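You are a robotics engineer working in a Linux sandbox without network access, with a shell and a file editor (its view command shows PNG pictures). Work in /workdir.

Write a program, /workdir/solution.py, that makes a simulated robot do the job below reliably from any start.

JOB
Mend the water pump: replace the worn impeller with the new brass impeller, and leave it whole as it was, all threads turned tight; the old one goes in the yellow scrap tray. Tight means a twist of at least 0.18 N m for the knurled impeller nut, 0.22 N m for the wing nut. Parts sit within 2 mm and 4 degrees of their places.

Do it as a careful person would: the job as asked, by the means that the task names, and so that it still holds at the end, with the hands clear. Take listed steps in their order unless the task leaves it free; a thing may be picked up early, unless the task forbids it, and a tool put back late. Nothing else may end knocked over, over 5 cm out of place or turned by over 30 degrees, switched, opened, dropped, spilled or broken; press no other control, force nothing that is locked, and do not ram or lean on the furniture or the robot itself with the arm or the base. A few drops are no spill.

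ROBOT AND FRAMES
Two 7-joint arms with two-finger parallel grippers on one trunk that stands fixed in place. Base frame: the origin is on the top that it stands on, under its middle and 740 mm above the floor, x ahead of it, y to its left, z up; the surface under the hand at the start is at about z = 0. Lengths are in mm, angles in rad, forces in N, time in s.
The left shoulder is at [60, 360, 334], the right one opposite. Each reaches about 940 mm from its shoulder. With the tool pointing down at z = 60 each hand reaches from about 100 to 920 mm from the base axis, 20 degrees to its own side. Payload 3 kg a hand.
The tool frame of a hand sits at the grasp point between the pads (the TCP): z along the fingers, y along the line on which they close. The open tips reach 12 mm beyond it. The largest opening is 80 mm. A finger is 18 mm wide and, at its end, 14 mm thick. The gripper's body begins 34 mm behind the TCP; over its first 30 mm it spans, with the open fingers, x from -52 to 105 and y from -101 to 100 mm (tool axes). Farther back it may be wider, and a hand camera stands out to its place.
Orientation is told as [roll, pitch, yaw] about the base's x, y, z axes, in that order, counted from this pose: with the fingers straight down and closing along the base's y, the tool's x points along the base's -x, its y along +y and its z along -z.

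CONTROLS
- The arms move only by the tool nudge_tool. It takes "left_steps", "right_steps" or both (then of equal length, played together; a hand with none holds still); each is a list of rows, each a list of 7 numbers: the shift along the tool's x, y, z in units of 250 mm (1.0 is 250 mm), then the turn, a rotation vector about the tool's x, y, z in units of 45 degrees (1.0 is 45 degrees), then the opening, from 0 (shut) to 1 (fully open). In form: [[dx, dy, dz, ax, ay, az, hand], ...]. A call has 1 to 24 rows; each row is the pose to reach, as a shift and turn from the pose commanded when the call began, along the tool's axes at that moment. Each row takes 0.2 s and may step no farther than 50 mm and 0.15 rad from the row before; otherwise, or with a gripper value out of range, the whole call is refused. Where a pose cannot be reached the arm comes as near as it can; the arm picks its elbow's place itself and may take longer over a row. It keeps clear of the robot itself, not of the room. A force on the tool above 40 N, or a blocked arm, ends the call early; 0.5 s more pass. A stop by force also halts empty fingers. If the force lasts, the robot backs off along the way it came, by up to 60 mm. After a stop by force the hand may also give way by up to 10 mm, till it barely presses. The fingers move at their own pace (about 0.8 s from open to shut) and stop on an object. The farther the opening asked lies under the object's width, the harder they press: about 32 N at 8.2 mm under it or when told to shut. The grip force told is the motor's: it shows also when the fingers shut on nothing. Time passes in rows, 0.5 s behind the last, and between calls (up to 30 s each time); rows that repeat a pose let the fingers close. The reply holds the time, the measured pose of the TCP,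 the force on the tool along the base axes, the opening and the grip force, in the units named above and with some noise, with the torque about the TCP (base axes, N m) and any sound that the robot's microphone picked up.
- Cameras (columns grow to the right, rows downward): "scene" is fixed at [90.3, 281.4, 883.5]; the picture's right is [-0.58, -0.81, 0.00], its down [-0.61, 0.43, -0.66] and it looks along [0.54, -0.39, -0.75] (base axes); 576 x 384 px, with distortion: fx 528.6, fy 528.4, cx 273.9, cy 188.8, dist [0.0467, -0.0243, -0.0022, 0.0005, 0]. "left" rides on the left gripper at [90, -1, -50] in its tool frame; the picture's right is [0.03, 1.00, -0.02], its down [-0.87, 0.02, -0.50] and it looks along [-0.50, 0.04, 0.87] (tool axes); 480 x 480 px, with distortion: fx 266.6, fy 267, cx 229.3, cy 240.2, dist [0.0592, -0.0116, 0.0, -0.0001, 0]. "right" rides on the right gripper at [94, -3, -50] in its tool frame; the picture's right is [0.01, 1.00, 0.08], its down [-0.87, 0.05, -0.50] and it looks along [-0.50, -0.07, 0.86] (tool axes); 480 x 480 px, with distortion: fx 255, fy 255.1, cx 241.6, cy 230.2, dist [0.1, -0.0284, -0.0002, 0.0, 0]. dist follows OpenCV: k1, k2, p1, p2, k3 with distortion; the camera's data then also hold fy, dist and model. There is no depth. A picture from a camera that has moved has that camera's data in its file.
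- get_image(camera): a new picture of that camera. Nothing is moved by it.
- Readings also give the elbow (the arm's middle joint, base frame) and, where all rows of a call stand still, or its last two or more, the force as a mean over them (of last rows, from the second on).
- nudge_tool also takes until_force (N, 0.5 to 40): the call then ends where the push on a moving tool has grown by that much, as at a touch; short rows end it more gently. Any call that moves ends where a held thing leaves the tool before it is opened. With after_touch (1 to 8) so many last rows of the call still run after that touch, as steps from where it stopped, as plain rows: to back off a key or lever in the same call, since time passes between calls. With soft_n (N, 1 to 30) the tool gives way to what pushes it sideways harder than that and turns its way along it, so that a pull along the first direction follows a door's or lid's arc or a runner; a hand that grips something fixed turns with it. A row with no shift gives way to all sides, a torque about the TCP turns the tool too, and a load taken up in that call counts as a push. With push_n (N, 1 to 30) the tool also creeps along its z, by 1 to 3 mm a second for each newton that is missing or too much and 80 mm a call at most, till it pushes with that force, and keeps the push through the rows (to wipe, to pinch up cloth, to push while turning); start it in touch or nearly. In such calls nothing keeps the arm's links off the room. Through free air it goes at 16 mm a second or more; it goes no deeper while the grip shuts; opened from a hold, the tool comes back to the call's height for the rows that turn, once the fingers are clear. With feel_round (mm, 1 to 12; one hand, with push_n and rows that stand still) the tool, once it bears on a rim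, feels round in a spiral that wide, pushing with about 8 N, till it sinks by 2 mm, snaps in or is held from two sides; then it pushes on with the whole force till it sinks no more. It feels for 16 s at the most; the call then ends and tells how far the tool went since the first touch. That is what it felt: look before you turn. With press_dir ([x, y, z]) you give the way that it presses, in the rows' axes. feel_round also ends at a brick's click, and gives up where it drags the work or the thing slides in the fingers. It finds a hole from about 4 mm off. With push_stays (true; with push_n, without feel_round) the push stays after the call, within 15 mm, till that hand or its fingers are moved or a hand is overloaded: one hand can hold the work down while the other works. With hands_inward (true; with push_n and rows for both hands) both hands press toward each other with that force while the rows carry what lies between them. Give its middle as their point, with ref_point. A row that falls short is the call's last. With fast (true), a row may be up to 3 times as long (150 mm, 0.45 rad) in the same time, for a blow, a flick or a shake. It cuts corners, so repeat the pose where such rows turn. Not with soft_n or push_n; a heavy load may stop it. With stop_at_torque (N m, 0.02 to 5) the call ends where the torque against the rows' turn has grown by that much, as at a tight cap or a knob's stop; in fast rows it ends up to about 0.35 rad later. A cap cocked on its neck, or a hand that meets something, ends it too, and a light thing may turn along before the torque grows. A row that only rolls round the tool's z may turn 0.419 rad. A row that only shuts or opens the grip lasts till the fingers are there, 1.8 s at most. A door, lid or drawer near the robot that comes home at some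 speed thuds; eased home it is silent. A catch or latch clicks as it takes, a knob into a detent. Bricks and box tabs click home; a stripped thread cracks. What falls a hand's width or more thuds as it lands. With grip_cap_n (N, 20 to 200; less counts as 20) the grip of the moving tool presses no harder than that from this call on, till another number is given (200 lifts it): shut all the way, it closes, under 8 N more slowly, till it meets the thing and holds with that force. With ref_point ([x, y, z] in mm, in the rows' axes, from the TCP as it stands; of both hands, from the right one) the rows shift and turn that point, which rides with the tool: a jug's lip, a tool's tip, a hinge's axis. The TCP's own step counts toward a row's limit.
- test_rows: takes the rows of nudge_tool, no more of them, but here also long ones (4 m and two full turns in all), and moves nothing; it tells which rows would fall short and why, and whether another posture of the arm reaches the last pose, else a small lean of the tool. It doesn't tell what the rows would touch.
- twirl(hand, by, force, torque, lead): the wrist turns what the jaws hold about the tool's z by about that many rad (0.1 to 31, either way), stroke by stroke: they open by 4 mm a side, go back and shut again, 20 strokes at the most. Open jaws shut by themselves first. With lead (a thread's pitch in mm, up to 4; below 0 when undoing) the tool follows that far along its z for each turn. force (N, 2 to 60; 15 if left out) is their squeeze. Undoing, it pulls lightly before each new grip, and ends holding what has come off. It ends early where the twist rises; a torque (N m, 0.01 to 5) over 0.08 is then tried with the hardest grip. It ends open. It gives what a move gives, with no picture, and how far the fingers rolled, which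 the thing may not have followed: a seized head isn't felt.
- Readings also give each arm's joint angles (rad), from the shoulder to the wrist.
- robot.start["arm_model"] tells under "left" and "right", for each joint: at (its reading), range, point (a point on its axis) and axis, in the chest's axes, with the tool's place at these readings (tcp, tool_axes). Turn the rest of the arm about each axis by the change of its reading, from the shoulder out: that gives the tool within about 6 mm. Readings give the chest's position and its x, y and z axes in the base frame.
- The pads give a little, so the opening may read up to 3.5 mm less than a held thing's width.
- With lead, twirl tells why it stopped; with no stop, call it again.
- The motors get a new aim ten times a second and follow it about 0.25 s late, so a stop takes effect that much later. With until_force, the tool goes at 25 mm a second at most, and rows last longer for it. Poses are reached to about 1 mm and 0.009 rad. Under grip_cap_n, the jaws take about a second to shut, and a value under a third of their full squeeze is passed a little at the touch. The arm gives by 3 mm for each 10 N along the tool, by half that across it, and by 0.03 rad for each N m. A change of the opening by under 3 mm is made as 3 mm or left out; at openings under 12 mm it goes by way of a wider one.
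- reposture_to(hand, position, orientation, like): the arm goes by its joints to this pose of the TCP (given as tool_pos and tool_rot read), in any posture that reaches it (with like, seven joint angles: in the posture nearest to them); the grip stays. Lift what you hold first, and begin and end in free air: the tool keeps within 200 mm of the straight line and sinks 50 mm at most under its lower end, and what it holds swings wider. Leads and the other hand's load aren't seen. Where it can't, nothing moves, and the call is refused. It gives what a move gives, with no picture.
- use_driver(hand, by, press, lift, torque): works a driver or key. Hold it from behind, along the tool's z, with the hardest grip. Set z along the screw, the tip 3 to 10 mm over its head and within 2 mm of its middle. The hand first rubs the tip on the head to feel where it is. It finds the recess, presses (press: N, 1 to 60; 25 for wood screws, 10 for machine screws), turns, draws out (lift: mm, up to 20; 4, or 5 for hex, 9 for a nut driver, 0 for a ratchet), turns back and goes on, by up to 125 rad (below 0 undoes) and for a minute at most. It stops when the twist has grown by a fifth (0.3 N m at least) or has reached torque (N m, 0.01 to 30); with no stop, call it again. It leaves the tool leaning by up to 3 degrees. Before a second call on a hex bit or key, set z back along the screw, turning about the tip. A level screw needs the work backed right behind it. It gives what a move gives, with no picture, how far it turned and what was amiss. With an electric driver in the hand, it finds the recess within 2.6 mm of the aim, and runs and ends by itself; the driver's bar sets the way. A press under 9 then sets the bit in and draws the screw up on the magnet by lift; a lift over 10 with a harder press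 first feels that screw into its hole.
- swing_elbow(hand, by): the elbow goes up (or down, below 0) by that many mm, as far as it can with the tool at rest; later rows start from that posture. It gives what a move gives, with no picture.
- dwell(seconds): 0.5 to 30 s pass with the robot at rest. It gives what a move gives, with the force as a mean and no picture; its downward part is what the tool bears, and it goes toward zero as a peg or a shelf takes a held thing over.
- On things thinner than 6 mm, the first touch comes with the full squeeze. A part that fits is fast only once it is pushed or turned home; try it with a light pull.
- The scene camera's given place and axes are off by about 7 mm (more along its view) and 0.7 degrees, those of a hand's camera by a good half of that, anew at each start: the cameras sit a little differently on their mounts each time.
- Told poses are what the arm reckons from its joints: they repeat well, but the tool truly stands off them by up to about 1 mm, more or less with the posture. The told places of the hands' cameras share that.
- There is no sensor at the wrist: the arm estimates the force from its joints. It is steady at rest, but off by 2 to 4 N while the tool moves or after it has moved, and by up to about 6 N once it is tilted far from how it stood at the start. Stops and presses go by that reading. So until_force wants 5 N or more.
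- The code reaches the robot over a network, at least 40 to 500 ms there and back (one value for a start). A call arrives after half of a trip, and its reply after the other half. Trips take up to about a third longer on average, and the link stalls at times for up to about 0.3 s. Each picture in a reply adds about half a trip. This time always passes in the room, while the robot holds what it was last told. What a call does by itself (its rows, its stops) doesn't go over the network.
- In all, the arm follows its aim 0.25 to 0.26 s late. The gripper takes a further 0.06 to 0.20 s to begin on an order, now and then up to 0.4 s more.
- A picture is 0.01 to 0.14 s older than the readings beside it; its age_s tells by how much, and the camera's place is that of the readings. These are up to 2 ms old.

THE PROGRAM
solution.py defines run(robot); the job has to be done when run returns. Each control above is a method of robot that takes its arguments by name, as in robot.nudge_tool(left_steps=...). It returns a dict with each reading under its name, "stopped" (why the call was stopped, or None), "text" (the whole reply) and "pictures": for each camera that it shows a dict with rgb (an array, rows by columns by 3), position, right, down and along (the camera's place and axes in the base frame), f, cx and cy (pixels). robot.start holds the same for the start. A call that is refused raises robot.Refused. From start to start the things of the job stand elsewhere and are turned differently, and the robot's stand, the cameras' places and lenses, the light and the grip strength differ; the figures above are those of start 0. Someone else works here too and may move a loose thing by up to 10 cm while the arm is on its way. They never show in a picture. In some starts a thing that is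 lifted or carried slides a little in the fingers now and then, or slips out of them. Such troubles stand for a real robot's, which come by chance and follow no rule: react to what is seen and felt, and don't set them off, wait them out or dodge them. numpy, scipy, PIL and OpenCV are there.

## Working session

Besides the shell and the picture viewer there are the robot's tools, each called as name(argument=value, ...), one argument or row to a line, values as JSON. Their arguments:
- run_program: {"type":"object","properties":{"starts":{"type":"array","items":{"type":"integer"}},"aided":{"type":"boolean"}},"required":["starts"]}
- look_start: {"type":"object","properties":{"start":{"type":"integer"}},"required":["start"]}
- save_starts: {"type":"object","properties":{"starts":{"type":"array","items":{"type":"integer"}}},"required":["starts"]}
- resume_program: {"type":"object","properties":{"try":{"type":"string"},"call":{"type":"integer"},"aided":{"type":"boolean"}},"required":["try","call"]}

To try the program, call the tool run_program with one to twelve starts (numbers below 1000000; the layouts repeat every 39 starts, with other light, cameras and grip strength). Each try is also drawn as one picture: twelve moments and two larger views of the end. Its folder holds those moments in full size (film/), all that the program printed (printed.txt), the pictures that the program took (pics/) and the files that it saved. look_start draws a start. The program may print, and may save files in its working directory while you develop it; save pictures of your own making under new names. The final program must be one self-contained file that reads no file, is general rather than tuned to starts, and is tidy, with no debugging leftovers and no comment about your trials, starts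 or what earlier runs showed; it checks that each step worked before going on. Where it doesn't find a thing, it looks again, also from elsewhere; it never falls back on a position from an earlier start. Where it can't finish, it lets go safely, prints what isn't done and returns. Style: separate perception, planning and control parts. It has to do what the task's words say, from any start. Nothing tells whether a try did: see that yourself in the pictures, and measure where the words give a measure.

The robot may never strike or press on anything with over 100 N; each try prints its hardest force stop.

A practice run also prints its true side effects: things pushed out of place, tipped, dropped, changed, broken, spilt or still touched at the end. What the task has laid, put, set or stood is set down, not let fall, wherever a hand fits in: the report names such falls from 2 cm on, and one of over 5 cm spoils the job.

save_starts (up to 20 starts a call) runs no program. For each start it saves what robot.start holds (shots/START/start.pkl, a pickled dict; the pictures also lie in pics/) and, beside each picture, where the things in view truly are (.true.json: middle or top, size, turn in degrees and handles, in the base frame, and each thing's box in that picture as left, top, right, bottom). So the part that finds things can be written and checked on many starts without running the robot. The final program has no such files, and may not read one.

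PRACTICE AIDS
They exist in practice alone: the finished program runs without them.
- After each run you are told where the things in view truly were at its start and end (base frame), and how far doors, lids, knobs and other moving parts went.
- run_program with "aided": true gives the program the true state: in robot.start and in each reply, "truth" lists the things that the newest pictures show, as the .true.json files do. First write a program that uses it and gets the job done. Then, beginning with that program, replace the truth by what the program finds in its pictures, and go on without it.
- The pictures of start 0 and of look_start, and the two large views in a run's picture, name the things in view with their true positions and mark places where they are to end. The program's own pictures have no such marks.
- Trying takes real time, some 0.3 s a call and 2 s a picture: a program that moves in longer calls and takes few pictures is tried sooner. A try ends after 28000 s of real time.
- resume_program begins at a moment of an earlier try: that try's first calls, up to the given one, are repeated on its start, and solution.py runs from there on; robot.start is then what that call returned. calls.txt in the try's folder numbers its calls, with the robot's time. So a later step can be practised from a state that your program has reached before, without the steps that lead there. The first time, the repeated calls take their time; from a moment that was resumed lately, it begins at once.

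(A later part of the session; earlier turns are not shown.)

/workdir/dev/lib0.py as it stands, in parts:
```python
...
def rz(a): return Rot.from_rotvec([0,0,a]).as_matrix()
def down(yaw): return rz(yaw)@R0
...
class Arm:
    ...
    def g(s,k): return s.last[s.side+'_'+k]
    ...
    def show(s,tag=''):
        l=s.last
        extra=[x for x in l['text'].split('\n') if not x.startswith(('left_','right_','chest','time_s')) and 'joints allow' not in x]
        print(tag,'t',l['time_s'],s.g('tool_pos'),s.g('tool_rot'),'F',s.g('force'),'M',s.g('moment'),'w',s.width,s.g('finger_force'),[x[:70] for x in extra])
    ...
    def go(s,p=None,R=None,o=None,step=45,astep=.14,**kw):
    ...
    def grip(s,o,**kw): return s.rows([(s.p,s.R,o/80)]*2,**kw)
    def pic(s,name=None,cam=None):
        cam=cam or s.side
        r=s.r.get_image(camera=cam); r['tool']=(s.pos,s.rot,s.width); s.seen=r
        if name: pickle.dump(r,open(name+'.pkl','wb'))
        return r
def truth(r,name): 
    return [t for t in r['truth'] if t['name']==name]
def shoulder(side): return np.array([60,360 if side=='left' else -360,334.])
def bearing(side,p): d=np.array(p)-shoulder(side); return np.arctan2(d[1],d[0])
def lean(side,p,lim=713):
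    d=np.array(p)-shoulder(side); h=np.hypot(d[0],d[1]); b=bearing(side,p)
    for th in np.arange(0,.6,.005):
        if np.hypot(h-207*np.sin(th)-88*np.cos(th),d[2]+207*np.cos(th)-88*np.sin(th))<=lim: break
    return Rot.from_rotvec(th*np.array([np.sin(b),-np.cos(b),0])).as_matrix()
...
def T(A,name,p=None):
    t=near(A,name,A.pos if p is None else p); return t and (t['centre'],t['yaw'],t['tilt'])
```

resume_program(
  try="runs/012_start0",
  call=91,
  aided=true,
)

```text
start 0: the program ran to its end; ended at 293 s after 47 calls; force stops 0; side effects: wp wing1 is still touched; picture: runs/013_start0/film.png
truly, at the start (base frame, mm): new brass impeller middle [545.0, 60.0, 13.0], turned 98.0 degrees; pump inlet cover middle [705.0, -5.0, 158.0], turned -170.0 degrees; knurled impeller nut middle [705.0, -5.0, 158.0], turned -170.0 degrees; wing nut middle [770.0, 6.0, 154.0], turned -170.0 degrees; wing nut middle [639.0, -17.0, 154.0], turned -170.0 degrees; pan top [431.0, -86.0, 4.0], turned -154.0 degrees; leaflet middle [700.0, -284.0, 142.0], turned -169.0 degrees; yellow scrap tray middle [431.0, -86.0, 15.0], turned -154.0 degrees
truly, at the end (base frame, mm): new brass impeller middle [545.0, 60.0, 13.0], turned 98.0 degrees; pump inlet cover middle [705.0, -5.0, 158.0], turned -170.0 degrees; wing nut middle [639.0, -17.0, 154.0], turned 106.0 degrees; pan top [431.0, -86.0, 4.0], turned -154.0 degrees; yellow scrap tray middle [431.0, -86.0, 15.0], turned -154.0 degrees; leaflet middle [700.0, -284.0, 142.0], turned -169.0 degrees
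6.2 1.5 ['stopped in row 7 (left hand): the torque grew by the amount asked; the']
([639.0, -17.0, 154.0], 118.0, 0)
more t 278.0 [639.5, -16.6, 169.1] [0.004, -0.004, -1.679] F [-0.7, -0.1, -1.5] M [0.06, -0.11, -0.14] w 20.2 0.1 []
([639.0, -17.0, 154.0], 118.0, 0)
more t 279.0 [639.5, -16.8, 169.3] [0.004, -0.003, -1.7] F [0.6, -0.4, -2.0] M [0.15, 0.03, -0.14] w 20.2 0.0 []
([639.0, -17.0, 154.0], 118.0, 0)
more t 279.9 [639.8, -16.2, 169.4] [0.003, -0.004, -1.724] F [1.4, -0.5, -1.7] M [0.07, 0.08, -0.19] w 20.2 0.1 []
([639.0, -17.0, 154.0], 118.0, 0)
more t 280.9 [639.4, -16.9, 169.2] [0.003, -0.003, -1.742] F [0.2, 0.0, -1.2] M [0.12, 0.0, -0.13] w 20.2 0.0 []
([639.0, -17.0, 154.0], 118.0, 0)
more t 281.9 [639.4, -16.9, 169.1] [0.003, -0.003, -1.759] F [-0.3, 0.1, -0.8] M [0.1, -0.05, -0.16] w 20.2 0.1 []
([639.0, -17.0, 154.0], 118.0, 0)
more t 282.9 [639.6, -16.7, 169.1] [0.003, -0.004, -1.784] F [-0.2, -1.8, -1.9] M [0.13, 0.07, -0.11] w 20.2 1.0 []
([639.0, -17.0, 154.0], 118.0, 0)
more t 283.8 [639.5, -16.7, 169.1] [0.003, -0.005, -1.797] F [-0.8, -0.5, -1.0] M [0.09, 0.05, -0.07] w 20.6 1.4 []
([639.0, -17.0, 154.0], 118.0, 0)
more t 285.3 [639.4, -16.4, 169.1] [0.003, -0.005, -1.806] F [0.1, 0.0, -0.6] M [0.17, 0.15, 0.52] w 17.8 24.5 []
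([639.0, -17.0, 154.0], 115.0, 0)
more t 286.3 [639.4, -16.5, 169.1] [0.004, -0.005, -1.822] F [0.9, -0.6, -1.7] M [-0.04, 0.0, 0.55] w 17.6 24.4 []
([639.0, -17.0, 154.0], 114.0, 0)
more t 287.3 [639.4, -16.5, 169.1] [0.002, -0.005, -1.84] F [-0.7, 0.9, -1.3] M [-0.1, -0.08, 0.55] w 17.6 23.8 []
([639.0, -17.0, 154.0], 113.0, 0)
more t 288.3 [639.4, -16.5, 169.1] [0.003, -0.005, -1.862] F [0.7, -0.4, 0.1] M [0.29, 0.16, 0.61] w 17.4 23.8 []
([639.0, -17.0, 154.0], 112.0, 0)
more t 289.2 [639.4, -16.5, 169.1] [0.003, -0.005, -1.878] F [1.7, -1.0, -0.7] M [0.24, 0.16, 0.57] w 17.4 23.7 []
([639.0, -17.0, 154.0], 111.0, 0)
more t 290.2 [639.4, -16.5, 169.1] [0.003, -0.005, -1.901] F [1.6, -1.0, -2.1] M [-0.09, 0.0, 0.62] w 17.4 23.9 []
([639.0, -17.0, 154.0], 109.0, 0)
more t 291.2 [639.4, -16.5, 169.1] [0.002, -0.005, -1.914] F [0.3, 0.9, -0.3] M [-0.16, 0.02, 0.62] w 17.4 23.8 []
([639.0, -17.0, 154.0], 109.0, 0)
more t 292.1 [639.4, -16.5, 169.1] [0.002, -0.005, -1.939] F [-0.4, 0.8, -0.5] M [-0.17, 0.0, 0.61] w 17.4 24.2 []
([639.0, -17.0, 154.0], 107.0, 0)
more t 293.1 [639.4, -16.5, 169.1] [0.002, -0.007, -1.958] F [-1.0, 0.4, 0.2] M [-0.14, -0.06, 0.64] w 17.4 23.9 []
([639.0, -17.0, 154.0], 106.0, 0)
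```

```bash
cd /workdir; d=$(ls -d runs/* | tail -1); cut -c1-210 $d/printed.txt | head -36 | grep -v "^[0-9] t"
```

```text
([639.0, -17.0, 162.0], 142.0, 0)
([639.0, -17.0, 162.0], 38.0, 0)
([639.0, -17.0, 161.0], -142.0, 0)
([639.0, -17.0, 161.0], 38.0, 0)
([639.0, -17.0, 160.0], -142.0, 0)
([639.0, -17.0, 160.0], 37.0, 0)
([639.0, -17.0, 159.0], -142.0, 0)
([639.0, -17.0, 158.0], 37.0, 0)
([639.0, -17.0, 158.0], -142.0, 0)
([639.0, -17.0, 157.0], 38.0, 0)
([639.0, -17.0, 157.0], -142.0, 0)
10 t 253.1 [639.0, -16.6, 171.7] [0.0, 0.009, 3.117] F [-0.2, -2.1, -1.2] M [0.16, -0.11, -0.18] w 19.3 0.6 []
([639.0, -17.0, 156.0], 38.0, 0)
11 t 259.1 [638.9, -16.8, 171.7] [-0.002, 0.005, 3.114] F [-2.7, -2.8, -3.5] M [0.34, -0.21, -0.16] w 19.3 1.2 []
([639.0, -17.0, 156.0], -142.0, 0)
12 t 265.1 [639.0, -16.9, 170.6] [-0.002, 0.004, 3.116] F [1.1, -1.0, -0.3] M [0.11, 0.03, -0.1] w 19.3 1.3 []
([639.0, -17.0, 155.0], 38.0, 0)
13 t 271.0 [638.8, -17.1, 170.5] [0.0, 0.004, 3.117] F [-1.2, -0.7, -0.2] M [0.19, -0.15, -0.03] w 19.3 0.9 []
([639.0, -17.0, 154.0], -142.0, 0)
14 t 276.5 [639.6, -16.6, 169.1] [0.004, -0.004, -1.66] F [-0.7, -0.9, -1.2] M [0.11, -0.2, -0.05] w 16.2 1.5 ['stopped in row 7 (left hand): the torque grew by the amount asked; the']
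([639.0, -17.0, 154.0], 118.0, 0)
more t 278.0 [639.5, -16.6, 169.1] [0.004, -0.004, -1.679] F [-0.7, -0.1, -1.5] M [0.06, -0.11, -0.14] w 20.2 0.1 []
([639.0, -17.0, 154.0], 118.0, 0)
more t 279.0 [639.5, -16.8, 169.3] [0.004, -0.003, -1.7] F [0.6, -0.4, -2.0] M [0.15, 0.03, -0.14] w 20.2 0.0 []
([639.0, -17.0, 154.0], 118.0, 0)
more t 279.9 [639.8, -16.2, 169.4] [0.003, -0.004, -1.724] F [1.4, -0.5, -1.7] M [0.07, 0.08, -0.19] w 20.2 0.1 []
```

```bash
cd /workdir; tail -1 runs/013_start0/calls.txt; cat dev/lib0.py - > solution.py <<'E'
def run(robot):
    A=Arm(robot,'left'); s=1; A.open=.25
    A.go(R=rz(3.0)@A.R); A.show('back'); print(T(A,'wing nut'))
    A.go(R=rz(-1.4)@A.R); A.show('fwd'); print(T(A,'wing nut'))
    for k in range(36):
        A.go(R=rz(-.1)@A.R); print(k,A.g('tool_rot')[2],A.g('moment')[2],A.width,A.g('finger_force'),T(A,'wing nut'),[x for x in A.last['text'].split('\n') if not x.startswith(('left','right','chest','time_s'))])
E
```

```text
138 293.1 s nudge_tool
```

resume_program(
  try="runs/013_start0",
  call=138,
  aided=true,
)

```text
start 0: the program ran to its end; ended at 341 s after 39 calls; force stops 0; side effects: wp wing1 is still touched; picture: runs/014_start0/film.png
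truly, at the start (base frame, mm): new brass impeller middle [545.0, 60.0, 13.0], turned 98.0 degrees; pump inlet cover middle [705.0, -5.0, 158.0], turned -170.0 degrees; knurled impeller nut middle [705.0, -5.0, 158.0], turned -170.0 degrees; wing nut middle [770.0, 6.0, 154.0], turned -170.0 degrees; wing nut middle [639.0, -17.0, 154.0], turned -170.0 degrees; pan top [431.0, -86.0, 4.0], turned -154.0 degrees; leaflet middle [700.0, -284.0, 142.0], turned -169.0 degrees; yellow scrap tray middle [431.0, -86.0, 15.0], turned -154.0 degrees
truly, at the end (base frame, mm): new brass impeller middle [545.0, 60.0, 13.0], turned 98.0 degrees; pump inlet cover middle [705.0, -5.0, 158.0], turned -170.0 degrees; wing nut middle [770.0, 6.0, 154.0], turned -170.0 degrees; wing nut middle [639.0, -17.0, 154.0], turned 12.0 degrees; pan top [431.0, -86.0, 4.0], turned -154.0 degrees; yellow scrap tray middle [431.0, -86.0, 15.0], turned -154.0 degrees; leaflet middle [700.0, -284.0, 142.0], turned -169.0 degrees
back t 299.1 [639.6, -16.4, 169.0] [0.0, -0.005, 1.019] F [0.0, 0.3, -0.8] M [0.09, 0.06, -0.09] w 20.2 1.0 []
([639.0, -17.0, 154.0], -162.0, 0)
fwd t 301.9 [639.4, -16.4, 168.8] [0.009, -0.007, -0.387] F [-1.2, 0.7, -2.7] M [0.05, -0.21, -0.03] w 19.9 0.1 []
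([639.0, -17.0, 154.0], -162.0, 0)
0 -0.483 -0.07 20.2 0.9 ([639.0, -17.0, 154.0], -167.0, 0) []
1 -0.585 -0.04 20.2 1.0 ([639.0, -17.0, 154.0], -173.0, 0) []
2 -0.684 -0.07 20.2 0.9 ([639.0, -17.0, 154.0], -178.0, 0) []
3 -0.782 -0.04 20.2 0.8 ([639.0, -17.0, 154.0], 176.0, 0) []
4 -0.883 -0.12 20.2 0.5 ([639.0, -17.0, 154.0], 170.0, 0) []
5 -0.983 -0.1 20.2 1.0 ([639.0, -17.0, 154.0], 164.0, 0) []
6 -1.082 -0.1 20.2 1.2 ([639.0, -17.0, 154.0], 159.0, 0) []
7 -1.182 -0.06 20.2 1.0 ([639.0, -17.0, 154.0], 153.0, 0) []
8 -1.279 -0.12 20.6 1.6 ([639.0, -17.0, 154.0], 148.0, 0) []
9 -1.38 0.01 20.4 0.1 ([639.0, -17.0, 154.0], 137.0, 0) []
10 -1.477 0.14 17.6 8.9 ([639.0, -17.0, 154.0], 133.0, 0) []
11 -1.576 0.24 18.5 10.8 ([639.0, -17.0, 154.0], 129.0, 0) []
12 -1.669 0.41 18.5 11.4 ([639.0, -17.0, 154.0], 124.0, 0) []
13 -1.763 0.39 18.9 13.2 ([639.0, -17.0, 154.0], 120.0, 0) []
14 -1.862 0.51 19.5 14.7 ([639.0, -17.0, 154.0], 115.0, 0) []
15 -1.962 0.54 19.9 16.0 ([639.0, -17.0, 154.0], 110.0, 0) []
16 -2.059 0.83 19.9 30.8 ([639.0, -17.0, 154.0], 105.0, 0) []
17 -2.152 0.95 19.7 30.5 ([639.0, -17.0, 154.0], 99.0, 0) []
18 -2.248 1.01 19.7 30.7 ([639.0, -17.0, 154.0], 94.0, 0) []
19 -2.344 1.05 19.7 30.8 ([639.0, -17.0, 154.0], 88.0, 0) []
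20 -2.445 1.2 19.7 30.9 ([639.0, -17.0, 154.0], 83.0, 0) []
21 -2.538 1.3 19.9 31.0 ([639.0, -17.0, 154.0], 78.0, 0) []
22 -2.641 1.5 20.2 31.9 ([639.0, -17.0, 154.0], 72.0, 0) []
23 -2.752 1.0 21.6 19.6 ([639.0, -17.0, 154.0], 68.0, 0) []
24 -2.85 1.15 24.4 19.7 ([639.0, -17.0, 154.0], 66.0, 0) []
25 -2.944 1.14 26.2 20.7 ([639.0, -17.0, 154.0], 63.0, 0) []
26 -3.028 1.53 27.3 23.4 ([639.0, -17.0, 154.0], 59.0, 0) []
27 -3.135 1.37 27.3 32.0 ([639.0, -17.0, 154.0], 53.0, 0) []
28 3.061 1.91 27.3 32.1 ([639.0, -17.0, 154.0], 48.0, 0) []
29 2.967 1.83 27.5 32.2 ([639.0, -17.0, 154.0], 43.0, 0) []
30 2.866 1.96 27.5 31.6 ([639.0, -17.0, 154.0], 37.0, 0) []
31 2.773 2.39 27.7 31.8 ([639.0, -17.0, 154.0], 32.0, 0) []
32 2.676 2.48 27.9 31.9 ([639.0, -17.0, 154.0], 27.0, 0) []
33 2.576 2.53 28.1 31.7 ([639.0, -17.0, 154.0], 21.0, 0) []
34 2.482 2.34 28.3 31.9 ([639.0, -17.0, 154.0], 16.0, 0) []
35 2.386 2.52 29.2 31.4 ([639.0, -17.0, 154.0], 12.0, 0) []
```

```bash
cd /workdir
cat dev/lib0.py - > solution.py <<'E'
def run(robot):
    c=truth(robot.start,'pump inlet cover')[0]; P=np.array(c['centre']); s=c['size'][0]/156; top=c['foot_top_z'][1]
    side='left' if P[1]>-15 else 'right'; other='right' if side=='left' else 'left'
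    A=Arm(robot,side); B=Arm(robot,other)
    b=bearing(other,B.p); B.go(shoulder(other)*[1,1,0]+[230*np.cos(b),230*np.sin(b),580]); B.show('park'); print(B.g('elbow'),B.g('joint angles'))
    sg=-1 if side=='left' else 1
    def look(tg,yaw,z,tilt,name,safe=None):
        R=down(yaw)@Rot.from_rotvec([0,tilt,0]).as_matrix()
        cam=R@[90,0,-50]; ax=R@[-.5,0,.866]
        p=tg-ax*((tg[2]-z-cam[2])/ax[2])-cam
        R=lean(side,p)@R if tilt==0 else R
        if safe: A.go([A.p[0],A.p[1],safe]); A.go([p[0],p[1],safe],R)
        A.go(p,R); A.show(name)
        e=np.array(A.g('elbow'))-shoulder(side); bb=bearing(side,A.pos); print('   elbow lat',round(-e[0]*np.sin(bb)+e[1]*np.cos(bb)),A.g('joint angles'))
        A.pic(name)
    C=P*[1,1,0]; C=C-150*C/np.linalg.norm(C); mid=bearing(side,C)+sg*.785
    A.go([A.p[0],A.p[1],max(A.p[2],380)])
    for i,(d,t,z) in enumerate([(-2.2,0,330),(-1.3,.45,330),(-.45,0,330),(.45,.45,330),(1.3,0,330),(2.2,.45,330)]):
        look(C,mid+sg*d,z,t,'t%d'%i)
    mid=bearing(side,P)+sg*.785
    for i,(d,h) in enumerate([(2.2,70),(.75,40),(-.75,70),(-2.2,40)]):
        y=mid+sg*d; p=np.array([P[0],P[1],top+h])+25*np.array([np.cos(y),np.sin(y),0])
        A.go(p,lean(side,p)@down(y)); A.show(); A.pic('p%d'%i)
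    A.grip(0); A.show('shut'); A.pic('p4')
E
```

```text
(no output)
```

run_program(
  starts=[0,1,5,6,8,12],
  aided=true,
)

```text
start 0: the program ran to its end; ended at 37 s after 24 calls; force stops 0; side effects: none; picture: runs/015_start0/film.png
truly, at the start (base frame, mm): new brass impeller middle [545.0, 60.0, 13.0], turned 98.0 degrees; pump inlet cover middle [705.0, -5.0, 158.0], turned -170.0 degrees; knurled impeller nut middle [705.0, -5.0, 158.0], turned -170.0 degrees; wing nut middle [770.0, 6.0, 154.0], turned -170.0 degrees; wing nut middle [639.0, -17.0, 154.0], turned -170.0 degrees; pan top [431.0, -86.0, 4.0], turned -154.0 degrees; leaflet middle [700.0, -284.0, 142.0], turned -169.0 degrees; yellow scrap tray middle [431.0, -86.0, 15.0], turned -154.0 degrees
truly, at the end (base frame, mm): new brass impeller middle [545.0, 60.0, 13.0], turned 98.0 degrees; pump inlet cover middle [705.0, -5.0, 158.0], turned -170.0 degrees; knurled impeller nut middle [705.0, -5.0, 158.0], turned -170.0 degrees; wing nut middle [770.0, 6.0, 154.0], turned -170.0 degrees; wing nut middle [639.0, -17.0, 154.0], turned -170.0 degrees; pan top [431.0, -86.0, 4.0], turned -154.0 degrees; leaflet middle [700.0, -284.0, 142.0], turned -169.0 degrees; yellow scrap tray middle [431.0, -86.0, 15.0], turned -154.0 degrees
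park t 2.5 [280.6, -297.4, 580.3] [0.002, -0.005, 0.002] F [0.3, 0.0, -0.4] M [0.07, 0.14, 0.22] w 80.0 0.0 []
[-138.0, -392.0, 591.0] [0.178, -0.918, 0.042, 2.18, 0.037, 1.874, 0.215]
t0 t 6.6 [463.2, -94.3, 330.9] [-0.004, -0.001, 0.78] F [-2.4, -1.8, -1.3] M [0.29, -0.19, -0.16] w 80.0 0.1 []
   elbow lat 18 [0.515, 0.188, 0.353, 1.843, -0.073, 1.119, 1.674]
t1 t 10.1 [583.5, -7.9, 330.2] [0.003, 0.447, -0.119] F [-1.7, -1.1, -0.9] M [0.18, 0.03, -0.18] w 80.0 0.1 []
   elbow lat 46 [0.305, 0.625, 0.368, 1.18, 0.005, 1.763, 0.532]
t2 t 12.7 [481.3, 102.3, 330.3] [0.002, -0.005, -0.972] F [0.9, -1.2, -0.2] M [0.33, 0.01, -0.01] w 80.0 0.2 []
   elbow lat -21 [0.138, -0.173, 0.396, 2.257, 0.079, 1.04, -0.483]
t3 t 15.7 [546.2, -31.8, 330.2] [-0.002, 0.45, -1.868] F [-1.7, 0.2, -0.5] M [0.07, -0.08, -0.06] w 80.0 0.0 []
   elbow lat 18 [0.374, 0.414, 0.518, 1.557, -0.572, 1.513, -0.866]
t4 t 18.4 [672.5, 49.1, 330.6] [0.002, 0.002, -2.719] F [-1.4, -0.2, -1.2] M [0.04, -0.2, -0.04] w 80.0 0.1 []
   elbow lat 57 [-0.016, 0.513, 0.627, 1.457, -0.307, 1.267, -2.079]
t5 t 21.3 [528.9, 9.4, 330.2] [0.002, 0.455, 2.663] F [4.2, -1.7, -2.2] M [0.24, 0.19, -0.11] w 80.0 0.1 []
   elbow lat -19 [-0.169, -0.08, 0.813, 2.3, -0.04, 0.447, -2.932]
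 t 23.3 [681.3, 3.1, 250.9] [-0.003, -0.002, 2.782] F [2.4, 0.6, -3.2] M [0.07, 0.33, 0.01] w 80.0 0.1 []
 t 27.5 [693.3, -27.1, 221.5] [0.002, 0.004, -2.053] F [0.7, 1.4, -1.4] M [-0.17, 0.01, -0.02] w 80.0 0.1 []
 t 30.9 [725.7, -18.2, 250.8] [-0.004, -0.004, -0.55] F [-0.2, 0.3, -0.8] M [-0.02, -0.05, -0.09] w 80.0 0.0 []
 t 34.2 [720.4, 14.6, 221.6] [-0.002, 0.0, 0.899] F [0.5, -1.5, -1.2] M [0.19, 0.06, -0.03] w 80.0 0.0 []
shut t 36.4 [720.3, 14.2, 221.5] [-0.002, 0.0, 0.895] F [0.5, -1.1, -1.4] M [0.18, 0.05, -0.05] w 0.0 25.0 []

start 1: the program ran to its end; ended at 35 s after 24 calls; force stops 0; side effects: none; picture: runs/015_start1/film.png
truly, at the start (base frame, mm): new brass impeller middle [357.0, -73.0, 5.0], turned -156.0 degrees; pump inlet cover middle [704.0, -174.0, 171.0], turned -178.0 degrees; knurled impeller nut middle [704.0, -174.0, 173.0], turned 148.0 degrees; wing nut middle [780.0, -171.0, 167.0], turned -65.0 degrees; wing nut middle [628.0, -177.0, 166.0], turned -178.0 degrees; pan top [432.0, -258.0, -6.0], turned 167.0 degrees; yellow scrap tray middle [432.0, -258.0, 6.0], turned 167.0 degrees; leaflet middle [704.0, -451.0, 114.0], turned -176.0 degrees
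truly, at the end (base frame, mm): new brass impeller middle [357.0, -73.0, 5.0], turned -156.0 degrees; pump inlet cover middle [704.0, -174.0, 171.0], turned -178.0 degrees; knurled impeller nut middle [704.0, -174.0, 173.0], turned 148.0 degrees; wing nut middle [780.0, -171.0, 167.0], turned -65.0 degrees; wing nut middle [628.0, -177.0, 166.0], turned -178.0 degrees; worn impeller middle [704.0, -174.0, 145.0], turned -178.0 degrees; pan top [432.0, -258.0, -6.0], turned 167.0 degrees; leaflet middle [704.0, -451.0, 114.0], turned -176.0 degrees; yellow scrap tray middle [432.0, -258.0, 6.0], turned 167.0 degrees
park t 2.3 [263.0, 252.6, 579.5] [-0.002, -0.004, 0.0] F [2.4, 0.2, -0.5] M [0.1, 0.25, -0.12] w 80.0 0.0 []
[-127.0, 433.0, 591.1] [0.389, -0.918, 0.042, 2.182, 0.035, 1.874, 0.426]
t0 t 6.3 [488.1, -30.4, 330.2] [0.0, 0.002, -0.995] F [-0.7, 1.8, 0.9] M [-0.2, 0.03, 0.03] w 80.0 0.0 []
   elbow lat 4 [0.056, -0.024, 0.595, 2.098, 0.017, 1.063, 1.639]
t1 t 9.8 [586.0, -140.4, 330.4] [-0.003, 0.45, -0.099] F [-0.9, 1.9, 0.8] M [-0.18, -0.22, 0.03] w 80.0 0.1 []
   elbow lat -49 [-0.082, 0.37, 0.49, 1.588, 0.042, 1.625, 0.506]
t2 t 12.2 [462.9, -226.4, 329.9] [-0.004, 0.0, 0.757] F [-0.3, 1.2, -1.4] M [-0.2, 0.1, 0.0] w 80.0 0.1 []
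   elbow lat 56 [-0.138, -0.408, 0.429, 2.464, 0.188, 1.058, -0.592]
t3 t 15.1 [555.5, -109.0, 330.3] [-0.002, 0.448, 1.656] F [-0.9, -0.3, 0.7] M [-0.03, -0.13, -0.08] w 80.0 0.2 []
   elbow lat -12 [-0.003, 0.185, 0.644, 1.869, -0.496, 1.403, -0.857]
t4 t 17.8 [661.9, -214.4, 330.5] [-0.002, 0.0, 2.508] F [0.4, 0.4, -0.5] M [-0.09, 0.1, 0.08] w 80.0 0.1 []
   elbow lat -36 [-0.311, 0.257, 0.602, 1.789, -0.157, 1.141, -2.168]
t5 t 20.6 [530.3, -145.6, 330.7] [0.005, 0.454, -2.873] F [0.8, 2.2, -1.6] M [-0.45, 0.07, -0.03] w 80.0 0.1 []
   elbow lat 57 [-0.166, -0.311, 0.614, 2.515, 0.202, 0.442, -3.107]
 t 22.5 [678.9, -177.2, 267.0] [0.002, 0.0, -3.014] F [-0.7, 0.0, -1.9] M [-0.09, -0.11, 0.02] w 80.0 0.1 []
 t 25.8 [697.6, -149.1, 237.3] [0.002, 0.002, 1.815] F [0.1, 0.5, 0.1] M [-0.08, 0.03, -0.08] w 80.0 0.1 []
 t 29.2 [727.1, -165.8, 267.5] [0.004, 0.0, 0.314] F [-1.3, 0.4, -1.1] M [-0.22, -0.02, -0.09] w 80.0 0.0 []
 t 32.5 [713.8, -196.5, 237.6] [0.0, 0.002, -1.131] F [-0.2, 1.1, -0.1] M [-0.17, -0.02, 0.0] w 80.0 0.1 []
shut t 34.9 [713.6, -196.1, 237.6] [0.0, 0.002, -1.133] F [0.0, 0.9, -0.9] M [-0.12, 0.04, -0.04] w 0.0 28.1 []

start 5: the program ran to its end; ended at 31 s after 24 calls; force stops 0; side effects: none; picture: runs/015_start5/film.png
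truly, at the start (base frame, mm): new brass impeller middle [562.0, 323.0, 11.0], turned 83.0 degrees; pump inlet cover middle [757.0, 337.0, 172.0], turned -145.0 degrees; knurled impeller nut middle [757.0, 337.0, 172.0], turned -145.0 degrees; wing nut middle [818.0, 380.0, 169.0], turned 118.0 degrees; wing nut middle [696.0, 295.0, 168.0], turned -145.0 degrees; pan top [574.0, 99.0, 0.0], turned -127.0 degrees; yellow scrap tray middle [574.0, 99.0, 11.0], turned -127.0 degrees
truly, at the end (base frame, mm): new brass impeller middle [562.0, 323.0, 11.0], turned 83.0 degrees; pump inlet cover middle [757.0, 337.0, 172.0], turned -145.0 degrees; knurled impeller nut middle [757.0, 337.0, 172.0], turned -145.0 degrees; wing nut middle [818.0, 380.0, 169.0], turned 118.0 degrees; wing nut middle [696.0, 295.0, 168.0], turned -145.0 degrees; pan top [574.0, 99.0, 0.0], turned -127.0 degrees; leaflet middle [924.0, 170.0, 120.0], turned -154.0 degrees; yellow scrap tray middle [574.0, 99.0, 11.0], turned -127.0 degrees
park t 2.7 [245.0, -224.0, 579.7] [0.0, -0.002, -0.002] F [0.6, 1.7, -1.2] M [-0.17, 0.24, -0.18] w 80.0 0.0 []
[-111.8, -463.0, 592.0] [0.552, -0.916, 0.037, 2.18, 0.03, 1.876, 0.585]
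t0 t 6.8 [581.0, 153.7, 329.3] [0.003, 0.003, 1.269] F [-0.2, -0.1, 0.2] M [-0.24, 0.27, -0.05] w 80.0 0.0 []
   elbow lat 7 [-0.112, 0.049, 0.494, 2.021, -0.023, 1.08, 1.662]
t1 t 9.8 [646.5, 285.8, 330.0] [-0.005, 0.45, 0.367] F [-0.5, 2.0, 0.0] M [-0.57, 0.18, 0.05] w 80.0 0.0 []
   elbow lat 48 [-0.279, 0.433, 0.422, 1.487, 0.045, 1.651, 0.504]
t2 t 11.8 [505.2, 336.0, 330.3] [0.0, -0.002, -0.489] F [-0.3, 1.6, 0.4] M [-0.11, 0.01, -0.14] w 80.0 0.1 []
   elbow lat -43 [-0.38, -0.33, 0.408, 2.402, 0.15, 1.049, -0.553]
t3 t 14.8 [624.4, 247.9, 330.3] [0.004, 0.452, -1.38] F [0.7, 1.5, -0.7] M [-0.13, 0.12, -0.26] w 80.0 0.1 []
   elbow lat 15 [-0.206, 0.25, 0.585, 1.785, -0.52, 1.431, -0.852]
t4 t 16.8 [698.8, 378.2, 329.8] [0.005, 0.0, -2.239] F [-0.2, 0.6, 0.3] M [-0.29, 0.13, 0.01] w 80.0 0.0 []
   elbow lat 42 [-0.548, 0.325, 0.59, 1.705, -0.19, 1.166, -2.147]
t5 t 19.1 [590.1, 275.6, 329.6] [-0.003, 0.452, -3.14] F [0.8, 0.9, 1.1] M [0.02, 0.37, -0.05] w 80.0 0.1 []
   elbow lat -49 [-0.499, -0.246, 0.67, 2.456, 0.152, 0.438, -3.07]
 t 20.6 [731.9, 334.3, 267.2] [0.003, -0.003, -3.023] F [-0.3, 0.3, 1.2] M [-0.13, 0.05, -0.03] w 80.0 0.1 []
 t 23.5 [756.3, 312.0, 238.3] [-0.004, -0.002, -1.567] F [0.5, 0.8, 0.6] M [-0.08, 0.29, 0.0] w 80.0 0.0 []
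 t 26.4 [781.2, 335.9, 267.9] [-0.004, -0.002, -0.067] F [-0.5, 1.1, -0.7] M [-0.24, 0.13, -0.07] w 80.0 0.0 []
 t 29.2 [760.9, 362.7, 237.7] [-0.003, 0.005, 1.384] F [0.8, 0.3, 0.7] M [-0.06, 0.03, 0.08] w 80.0 0.1 []
shut t 31.1 [761.0, 362.5, 237.8] [-0.003, 0.003, 1.381] F [0.8, 0.4, 0.7] M [-0.07, 0.03, 0.08] w 0.0 26.3 []

start 6: the program crashed; ended at 0 s after 1 calls; force stops 0; side effects: none; picture: runs/015_start6/film.png
truly, at the start (base frame, mm): new brass impeller middle [457.0, 12.0, 7.0], turned 57.0 degrees; pump inlet cover middle [705.0, -71.0, 172.0], turned -173.0 degrees; knurled impeller nut middle [705.0, -71.0, 173.0], turned 7.0 degrees; wing nut middle [781.0, -62.0, 170.0], turned -42.0 degrees; wing nut middle [630.0, -80.0, 168.0], turned -173.0 degrees; pan top [418.0, -178.0, -4.0], turned -173.0 degrees
truly, at the end (base frame, mm): new brass impeller middle [457.0, 12.0, 7.0], turned 57.0 degrees; pump inlet cover middle [705.0, -71.0, 172.0], turned -173.0 degrees; knurled impeller nut middle [705.0, -71.0, 173.0], turned 7.0 degrees; wing nut middle [781.0, -62.0, 170.0], turned -42.0 degrees; wing nut middle [630.0, -80.0, 168.0], turned -173.0 degrees; pan top [418.0, -178.0, -4.0], turned -173.0 degrees
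Traceback (most recent call last):
  File "solution.py", line 75, in run
    b=bearing(other,B.p); B.go(shoulder(other)*[1,1,0]+[230*np.cos(b),230*np.sin(b),580]); B.show('park'); print(B.g('elbow'),B.g('joint angles'))
                          ~~~~^^^^^^^^^^^^^^^^^^^^^^^^^^^^^^^^^^^^^^^^^^^^^^^^^^^^^^^^^^^
  File "solution.py", line 35, in go
    s.rows(P[i:i+20],**kw)
    ~~~~~~^^^^^^^^^^^^^^^^
  File "solution.py", line 25, in rows
    s.last=s.r.nudge_tool(**{s.side+'_steps':st},**kw)
           ~~~~~~~~~~~~~~^^^^^^^^^^^^^^^^^^^^^^^^^^^^^
Refused: 1.00125 is not a number from 0 to 1

start 8: the program ran to its end; ended at 38 s after 24 calls; force stops 0; side effects: none; picture: runs/015_start8/film.png
truly, at the start (base frame, mm): new brass impeller middle [471.0, 48.0, 11.0], turned -100.0 degrees; pump inlet cover middle [739.0, -4.0, 169.0], turned -170.0 degrees; knurled impeller nut middle [739.0, -4.0, 170.0], turned -100.0 degrees; wing nut middle [811.0, 9.0, 166.0], turned 138.0 degrees; wing nut middle [667.0, -17.0, 167.0], turned 91.0 degrees; pan top [552.0, -94.0, 0.0], turned -176.0 degrees; yellow scrap tray middle [552.0, -94.0, 12.0], turned -176.0 degrees
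truly, at the end (base frame, mm): new brass impeller middle [471.0, 48.0, 11.0], turned -100.0 degrees; pump inlet cover middle [739.0, -4.0, 169.0], turned -170.0 degrees; knurled impeller nut middle [739.0, -4.0, 170.0], turned -100.0 degrees; wing nut middle [811.0, 9.0, 166.0], turned 138.0 degrees; wing nut middle [667.0, -17.0, 167.0], turned 91.0 degrees; pan top [552.0, -94.0, 0.0], turned -176.0 degrees; leaflet middle [793.0, -279.0, 137.0], turned -171.0 degrees; yellow scrap tray middle [552.0, -94.0, 12.0], turned -176.0 degrees
park t 2.0 [270.5, -268.1, 579.7] [0.002, -0.005, 0.0] F [0.5, 0.2, 0.4] M [0.05, -0.23, -0.15] w 80.0 0.1 []
[-136.9, -403.1, 590.9] [0.246, -0.922, 0.073, 2.18, 0.061, 1.876, 0.309]
t0 t 5.6 [499.4, -97.8, 329.7] [-0.004, 0.0, 0.811] F [-1.2, 1.1, 1.0] M [-0.06, -0.1, 0.13] w 80.0 0.1 []
   elbow lat 31 [0.393, 0.29, 0.464, 1.726, -0.141, 1.155, 1.709]
t1 t 8.6 [618.0, -5.4, 330.7] [0.0, 0.448, -0.089] F [-2.2, 0.2, 0.6] M [-0.1, -0.12, 0.04] w 80.0 0.0 []
   elbow lat 51 [0.255, 0.799, 0.497, 0.922, -0.108, 1.871, 0.583]
t2 t 11.9 [512.7, 101.1, 330.5] [-0.002, 0.002, -0.937] F [0.3, 1.2, -0.3] M [-0.13, 0.01, -0.03] w 80.0 0.0 []
   elbow lat -15 [-0.093, -0.089, 0.599, 2.159, 0.059, 1.058, -0.463]
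t3 t 14.7 [581.8, -31.7, 330.0] [0.0, 0.45, -1.834] F [-1.8, 2.0, -1.0] M [-0.24, 0.11, -0.01] w 80.0 0.1 []
   elbow lat 35 [0.257, 0.559, 0.686, 1.401, -0.695, 1.604, -0.836]
t4 t 17.3 [705.2, 52.9, 330.1] [0.007, 0.0, -2.691] F [-1.4, 0.3, 1.5] M [-0.06, -0.17, 0.13] w 80.0 0.1 []
   elbow lat 81 [-0.126, 0.698, 0.845, 1.286, -0.51, 1.368, -1.997]
t5 t 20.9 [563.1, 10.1, 330.4] [-0.001, 0.447, 2.693] F [-0.3, 0.7, -0.1] M [0.08, -0.11, 0.08] w 80.0 0.1 []
   elbow lat 53 [-0.792, 0.18, 1.424, 2.18, -0.485, 0.534, -2.63]
 t 23.6 [715.1, 4.3, 265.6] [-0.002, 0.002, 2.803] F [0.0, 1.0, 0.3] M [-0.12, 0.12, -0.04] w 80.0 0.1 []
 t 27.8 [727.6, -25.9, 233.9] [0.002, 0.0, -2.028] F [-0.4, 0.7, -0.5] M [-0.06, -0.04, 0.15] w 80.0 0.1 []
 t 31.2 [760.7, -16.0, 264.3] [0.0, -0.035, -0.525] F [-0.9, 0.8, 0.8] M [0.0, -0.07, 0.08] w 80.0 0.0 []
 t 34.7 [754.2, 15.6, 234.5] [0.005, -0.002, 0.927] F [-2.2, 0.0, 0.8] M [0.07, -0.1, 0.07] w 80.0 0.1 []
shut t 37.1 [754.4, 15.7, 234.3] [0.005, -0.002, 0.921] F [-2.1, 0.1, 0.6] M [0.06, -0.08, 0.08] w 0.0 23.4 []

start 12: the program ran to its end; ended at 36 s after 24 calls; force stops 0; side effects: none; picture: runs/015_start12/film.png
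truly, at the start (base frame, mm): new brass impeller middle [420.0, -165.0, 7.0], turned 85.0 degrees; pump inlet cover middle [615.0, -292.0, 158.0], turned 172.0 degrees; knurled impeller nut middle [615.0, -292.0, 157.0], turned 172.0 degrees; wing nut middle [683.0, -302.0, 155.0], turned 25.0 degrees; wing nut middle [546.0, -283.0, 154.0], turned 172.0 degrees; pan top [320.0, -337.0, -2.0], turned -178.0 degrees; leaflet middle [569.0, -562.0, 132.0], turned 175.0 degrees; yellow scrap tray middle [320.0, -337.0, 9.0], turned -178.0 degrees
truly, at the end (base frame, mm): new brass impeller middle [420.0, -165.0, 7.0], turned 85.0 degrees; pump inlet cover middle [615.0, -292.0, 158.0], turned 172.0 degrees; knurled impeller nut middle [615.0, -292.0, 157.0], turned 172.0 degrees; wing nut middle [683.0, -302.0, 155.0], turned 25.0 degrees; wing nut middle [546.0, -283.0, 154.0], turned 172.0 degrees; pan top [320.0, -337.0, -2.0], turned -178.0 degrees; leaflet middle [569.0, -562.0, 132.0], turned 175.0 degrees; yellow scrap tray middle [320.0, -337.0, 9.0], turned -178.0 degrees
park t 2.8 [232.4, 208.3, 579.9] [-0.001, -0.002, 0.0] F [2.6, 0.2, 1.4] M [0.13, 0.24, -0.08] w 79.9 0.1 []
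[-107.9, 469.1, 592.1] [0.599, -0.918, 0.054, 2.178, 0.045, 1.876, 0.646]
t0 t 6.9 [422.2, -112.6, 330.4] [0.001, 0.004, -1.108] F [-0.1, -0.9, 1.0] M [0.02, 0.07, 0.17] w 79.9 0.0 []
   elbow lat 100 [-0.215, -0.452, 0.752, 2.414, 0.346, 1.093, 1.429]
t1 t 10.2 [507.6, -233.1, 330.0] [0.0, 0.449, -0.213] F [0.1, -2.3, 1.3] M [0.25, 0.14, -0.16] w 79.9 0.0 []
   elbow lat -8 [-0.258, 0.009, 0.461, 2.025, 0.171, 1.525, 0.37]
t2 t 12.6 [375.8, -304.5, 330.8] [0.005, -0.005, 0.639] F [0.1, 0.6, 0.3] M [0.05, 0.02, -0.01] w 79.9 0.1 []
   elbow lat 64 [-0.108, -0.759, 0.255, 2.735, 0.199, 1.155, -0.641]
t3 t 15.9 [480.6, -198.6, 330.0] [-0.002, 0.447, 1.536] F [1.5, -1.5, 1.0] M [0.15, 0.09, -0.12] w 79.9 0.0 []
   elbow lat 33 [-0.031, -0.18, 0.524, 2.248, -0.311, 1.29, -0.939]
t4 t 18.3 [574.1, -317.2, 330.0] [-0.002, -0.004, 2.393] F [0.0, -0.2, 0.8] M [-0.11, 0.02, -0.02] w 79.9 0.0 []
   elbow lat 4 [-0.07, -0.091, 0.148, 2.18, 0.019, 1.052, -2.323]
t5 t 20.9 [450.7, -232.6, 330.0] [-0.002, 0.45, -2.992] F [0.0, 0.3, 1.2] M [-0.16, -0.1, -0.04] w 79.9 0.1 []
   elbow lat 26 [0.195, -0.623, 0.148, 2.82, 0.016, 0.496, -2.969]
 t 23.4 [590.5, -291.2, 252.2] [-0.004, 0.002, 3.112] F [0.0, -0.4, 0.1] M [-0.08, 0.09, -0.02] w 79.9 0.1 []
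 t 27.4 [612.4, -267.2, 221.1] [0.0, -0.004, 1.658] F [0.3, -0.2, 1.0] M [-0.06, -0.09, 0.05] w 79.9 0.1 []
 t 30.5 [639.4, -288.5, 251.3] [0.003, 0.005, 0.154] F [0.7, 0.6, 0.4] M [0.02, 0.17, -0.04] w 79.9 0.0 []
 t 33.7 [622.4, -315.6, 221.7] [0.0, 0.0, -1.295] F [0.9, 0.3, 1.6] M [0.01, 0.09, 0.07] w 79.9 0.0 []
shut t 35.9 [622.4, -315.6, 221.6] [0.0, 0.0, -1.292] F [0.9, 0.2, 1.7] M [0.02, 0.09, 0.07] w 0.0 29.5 []
```

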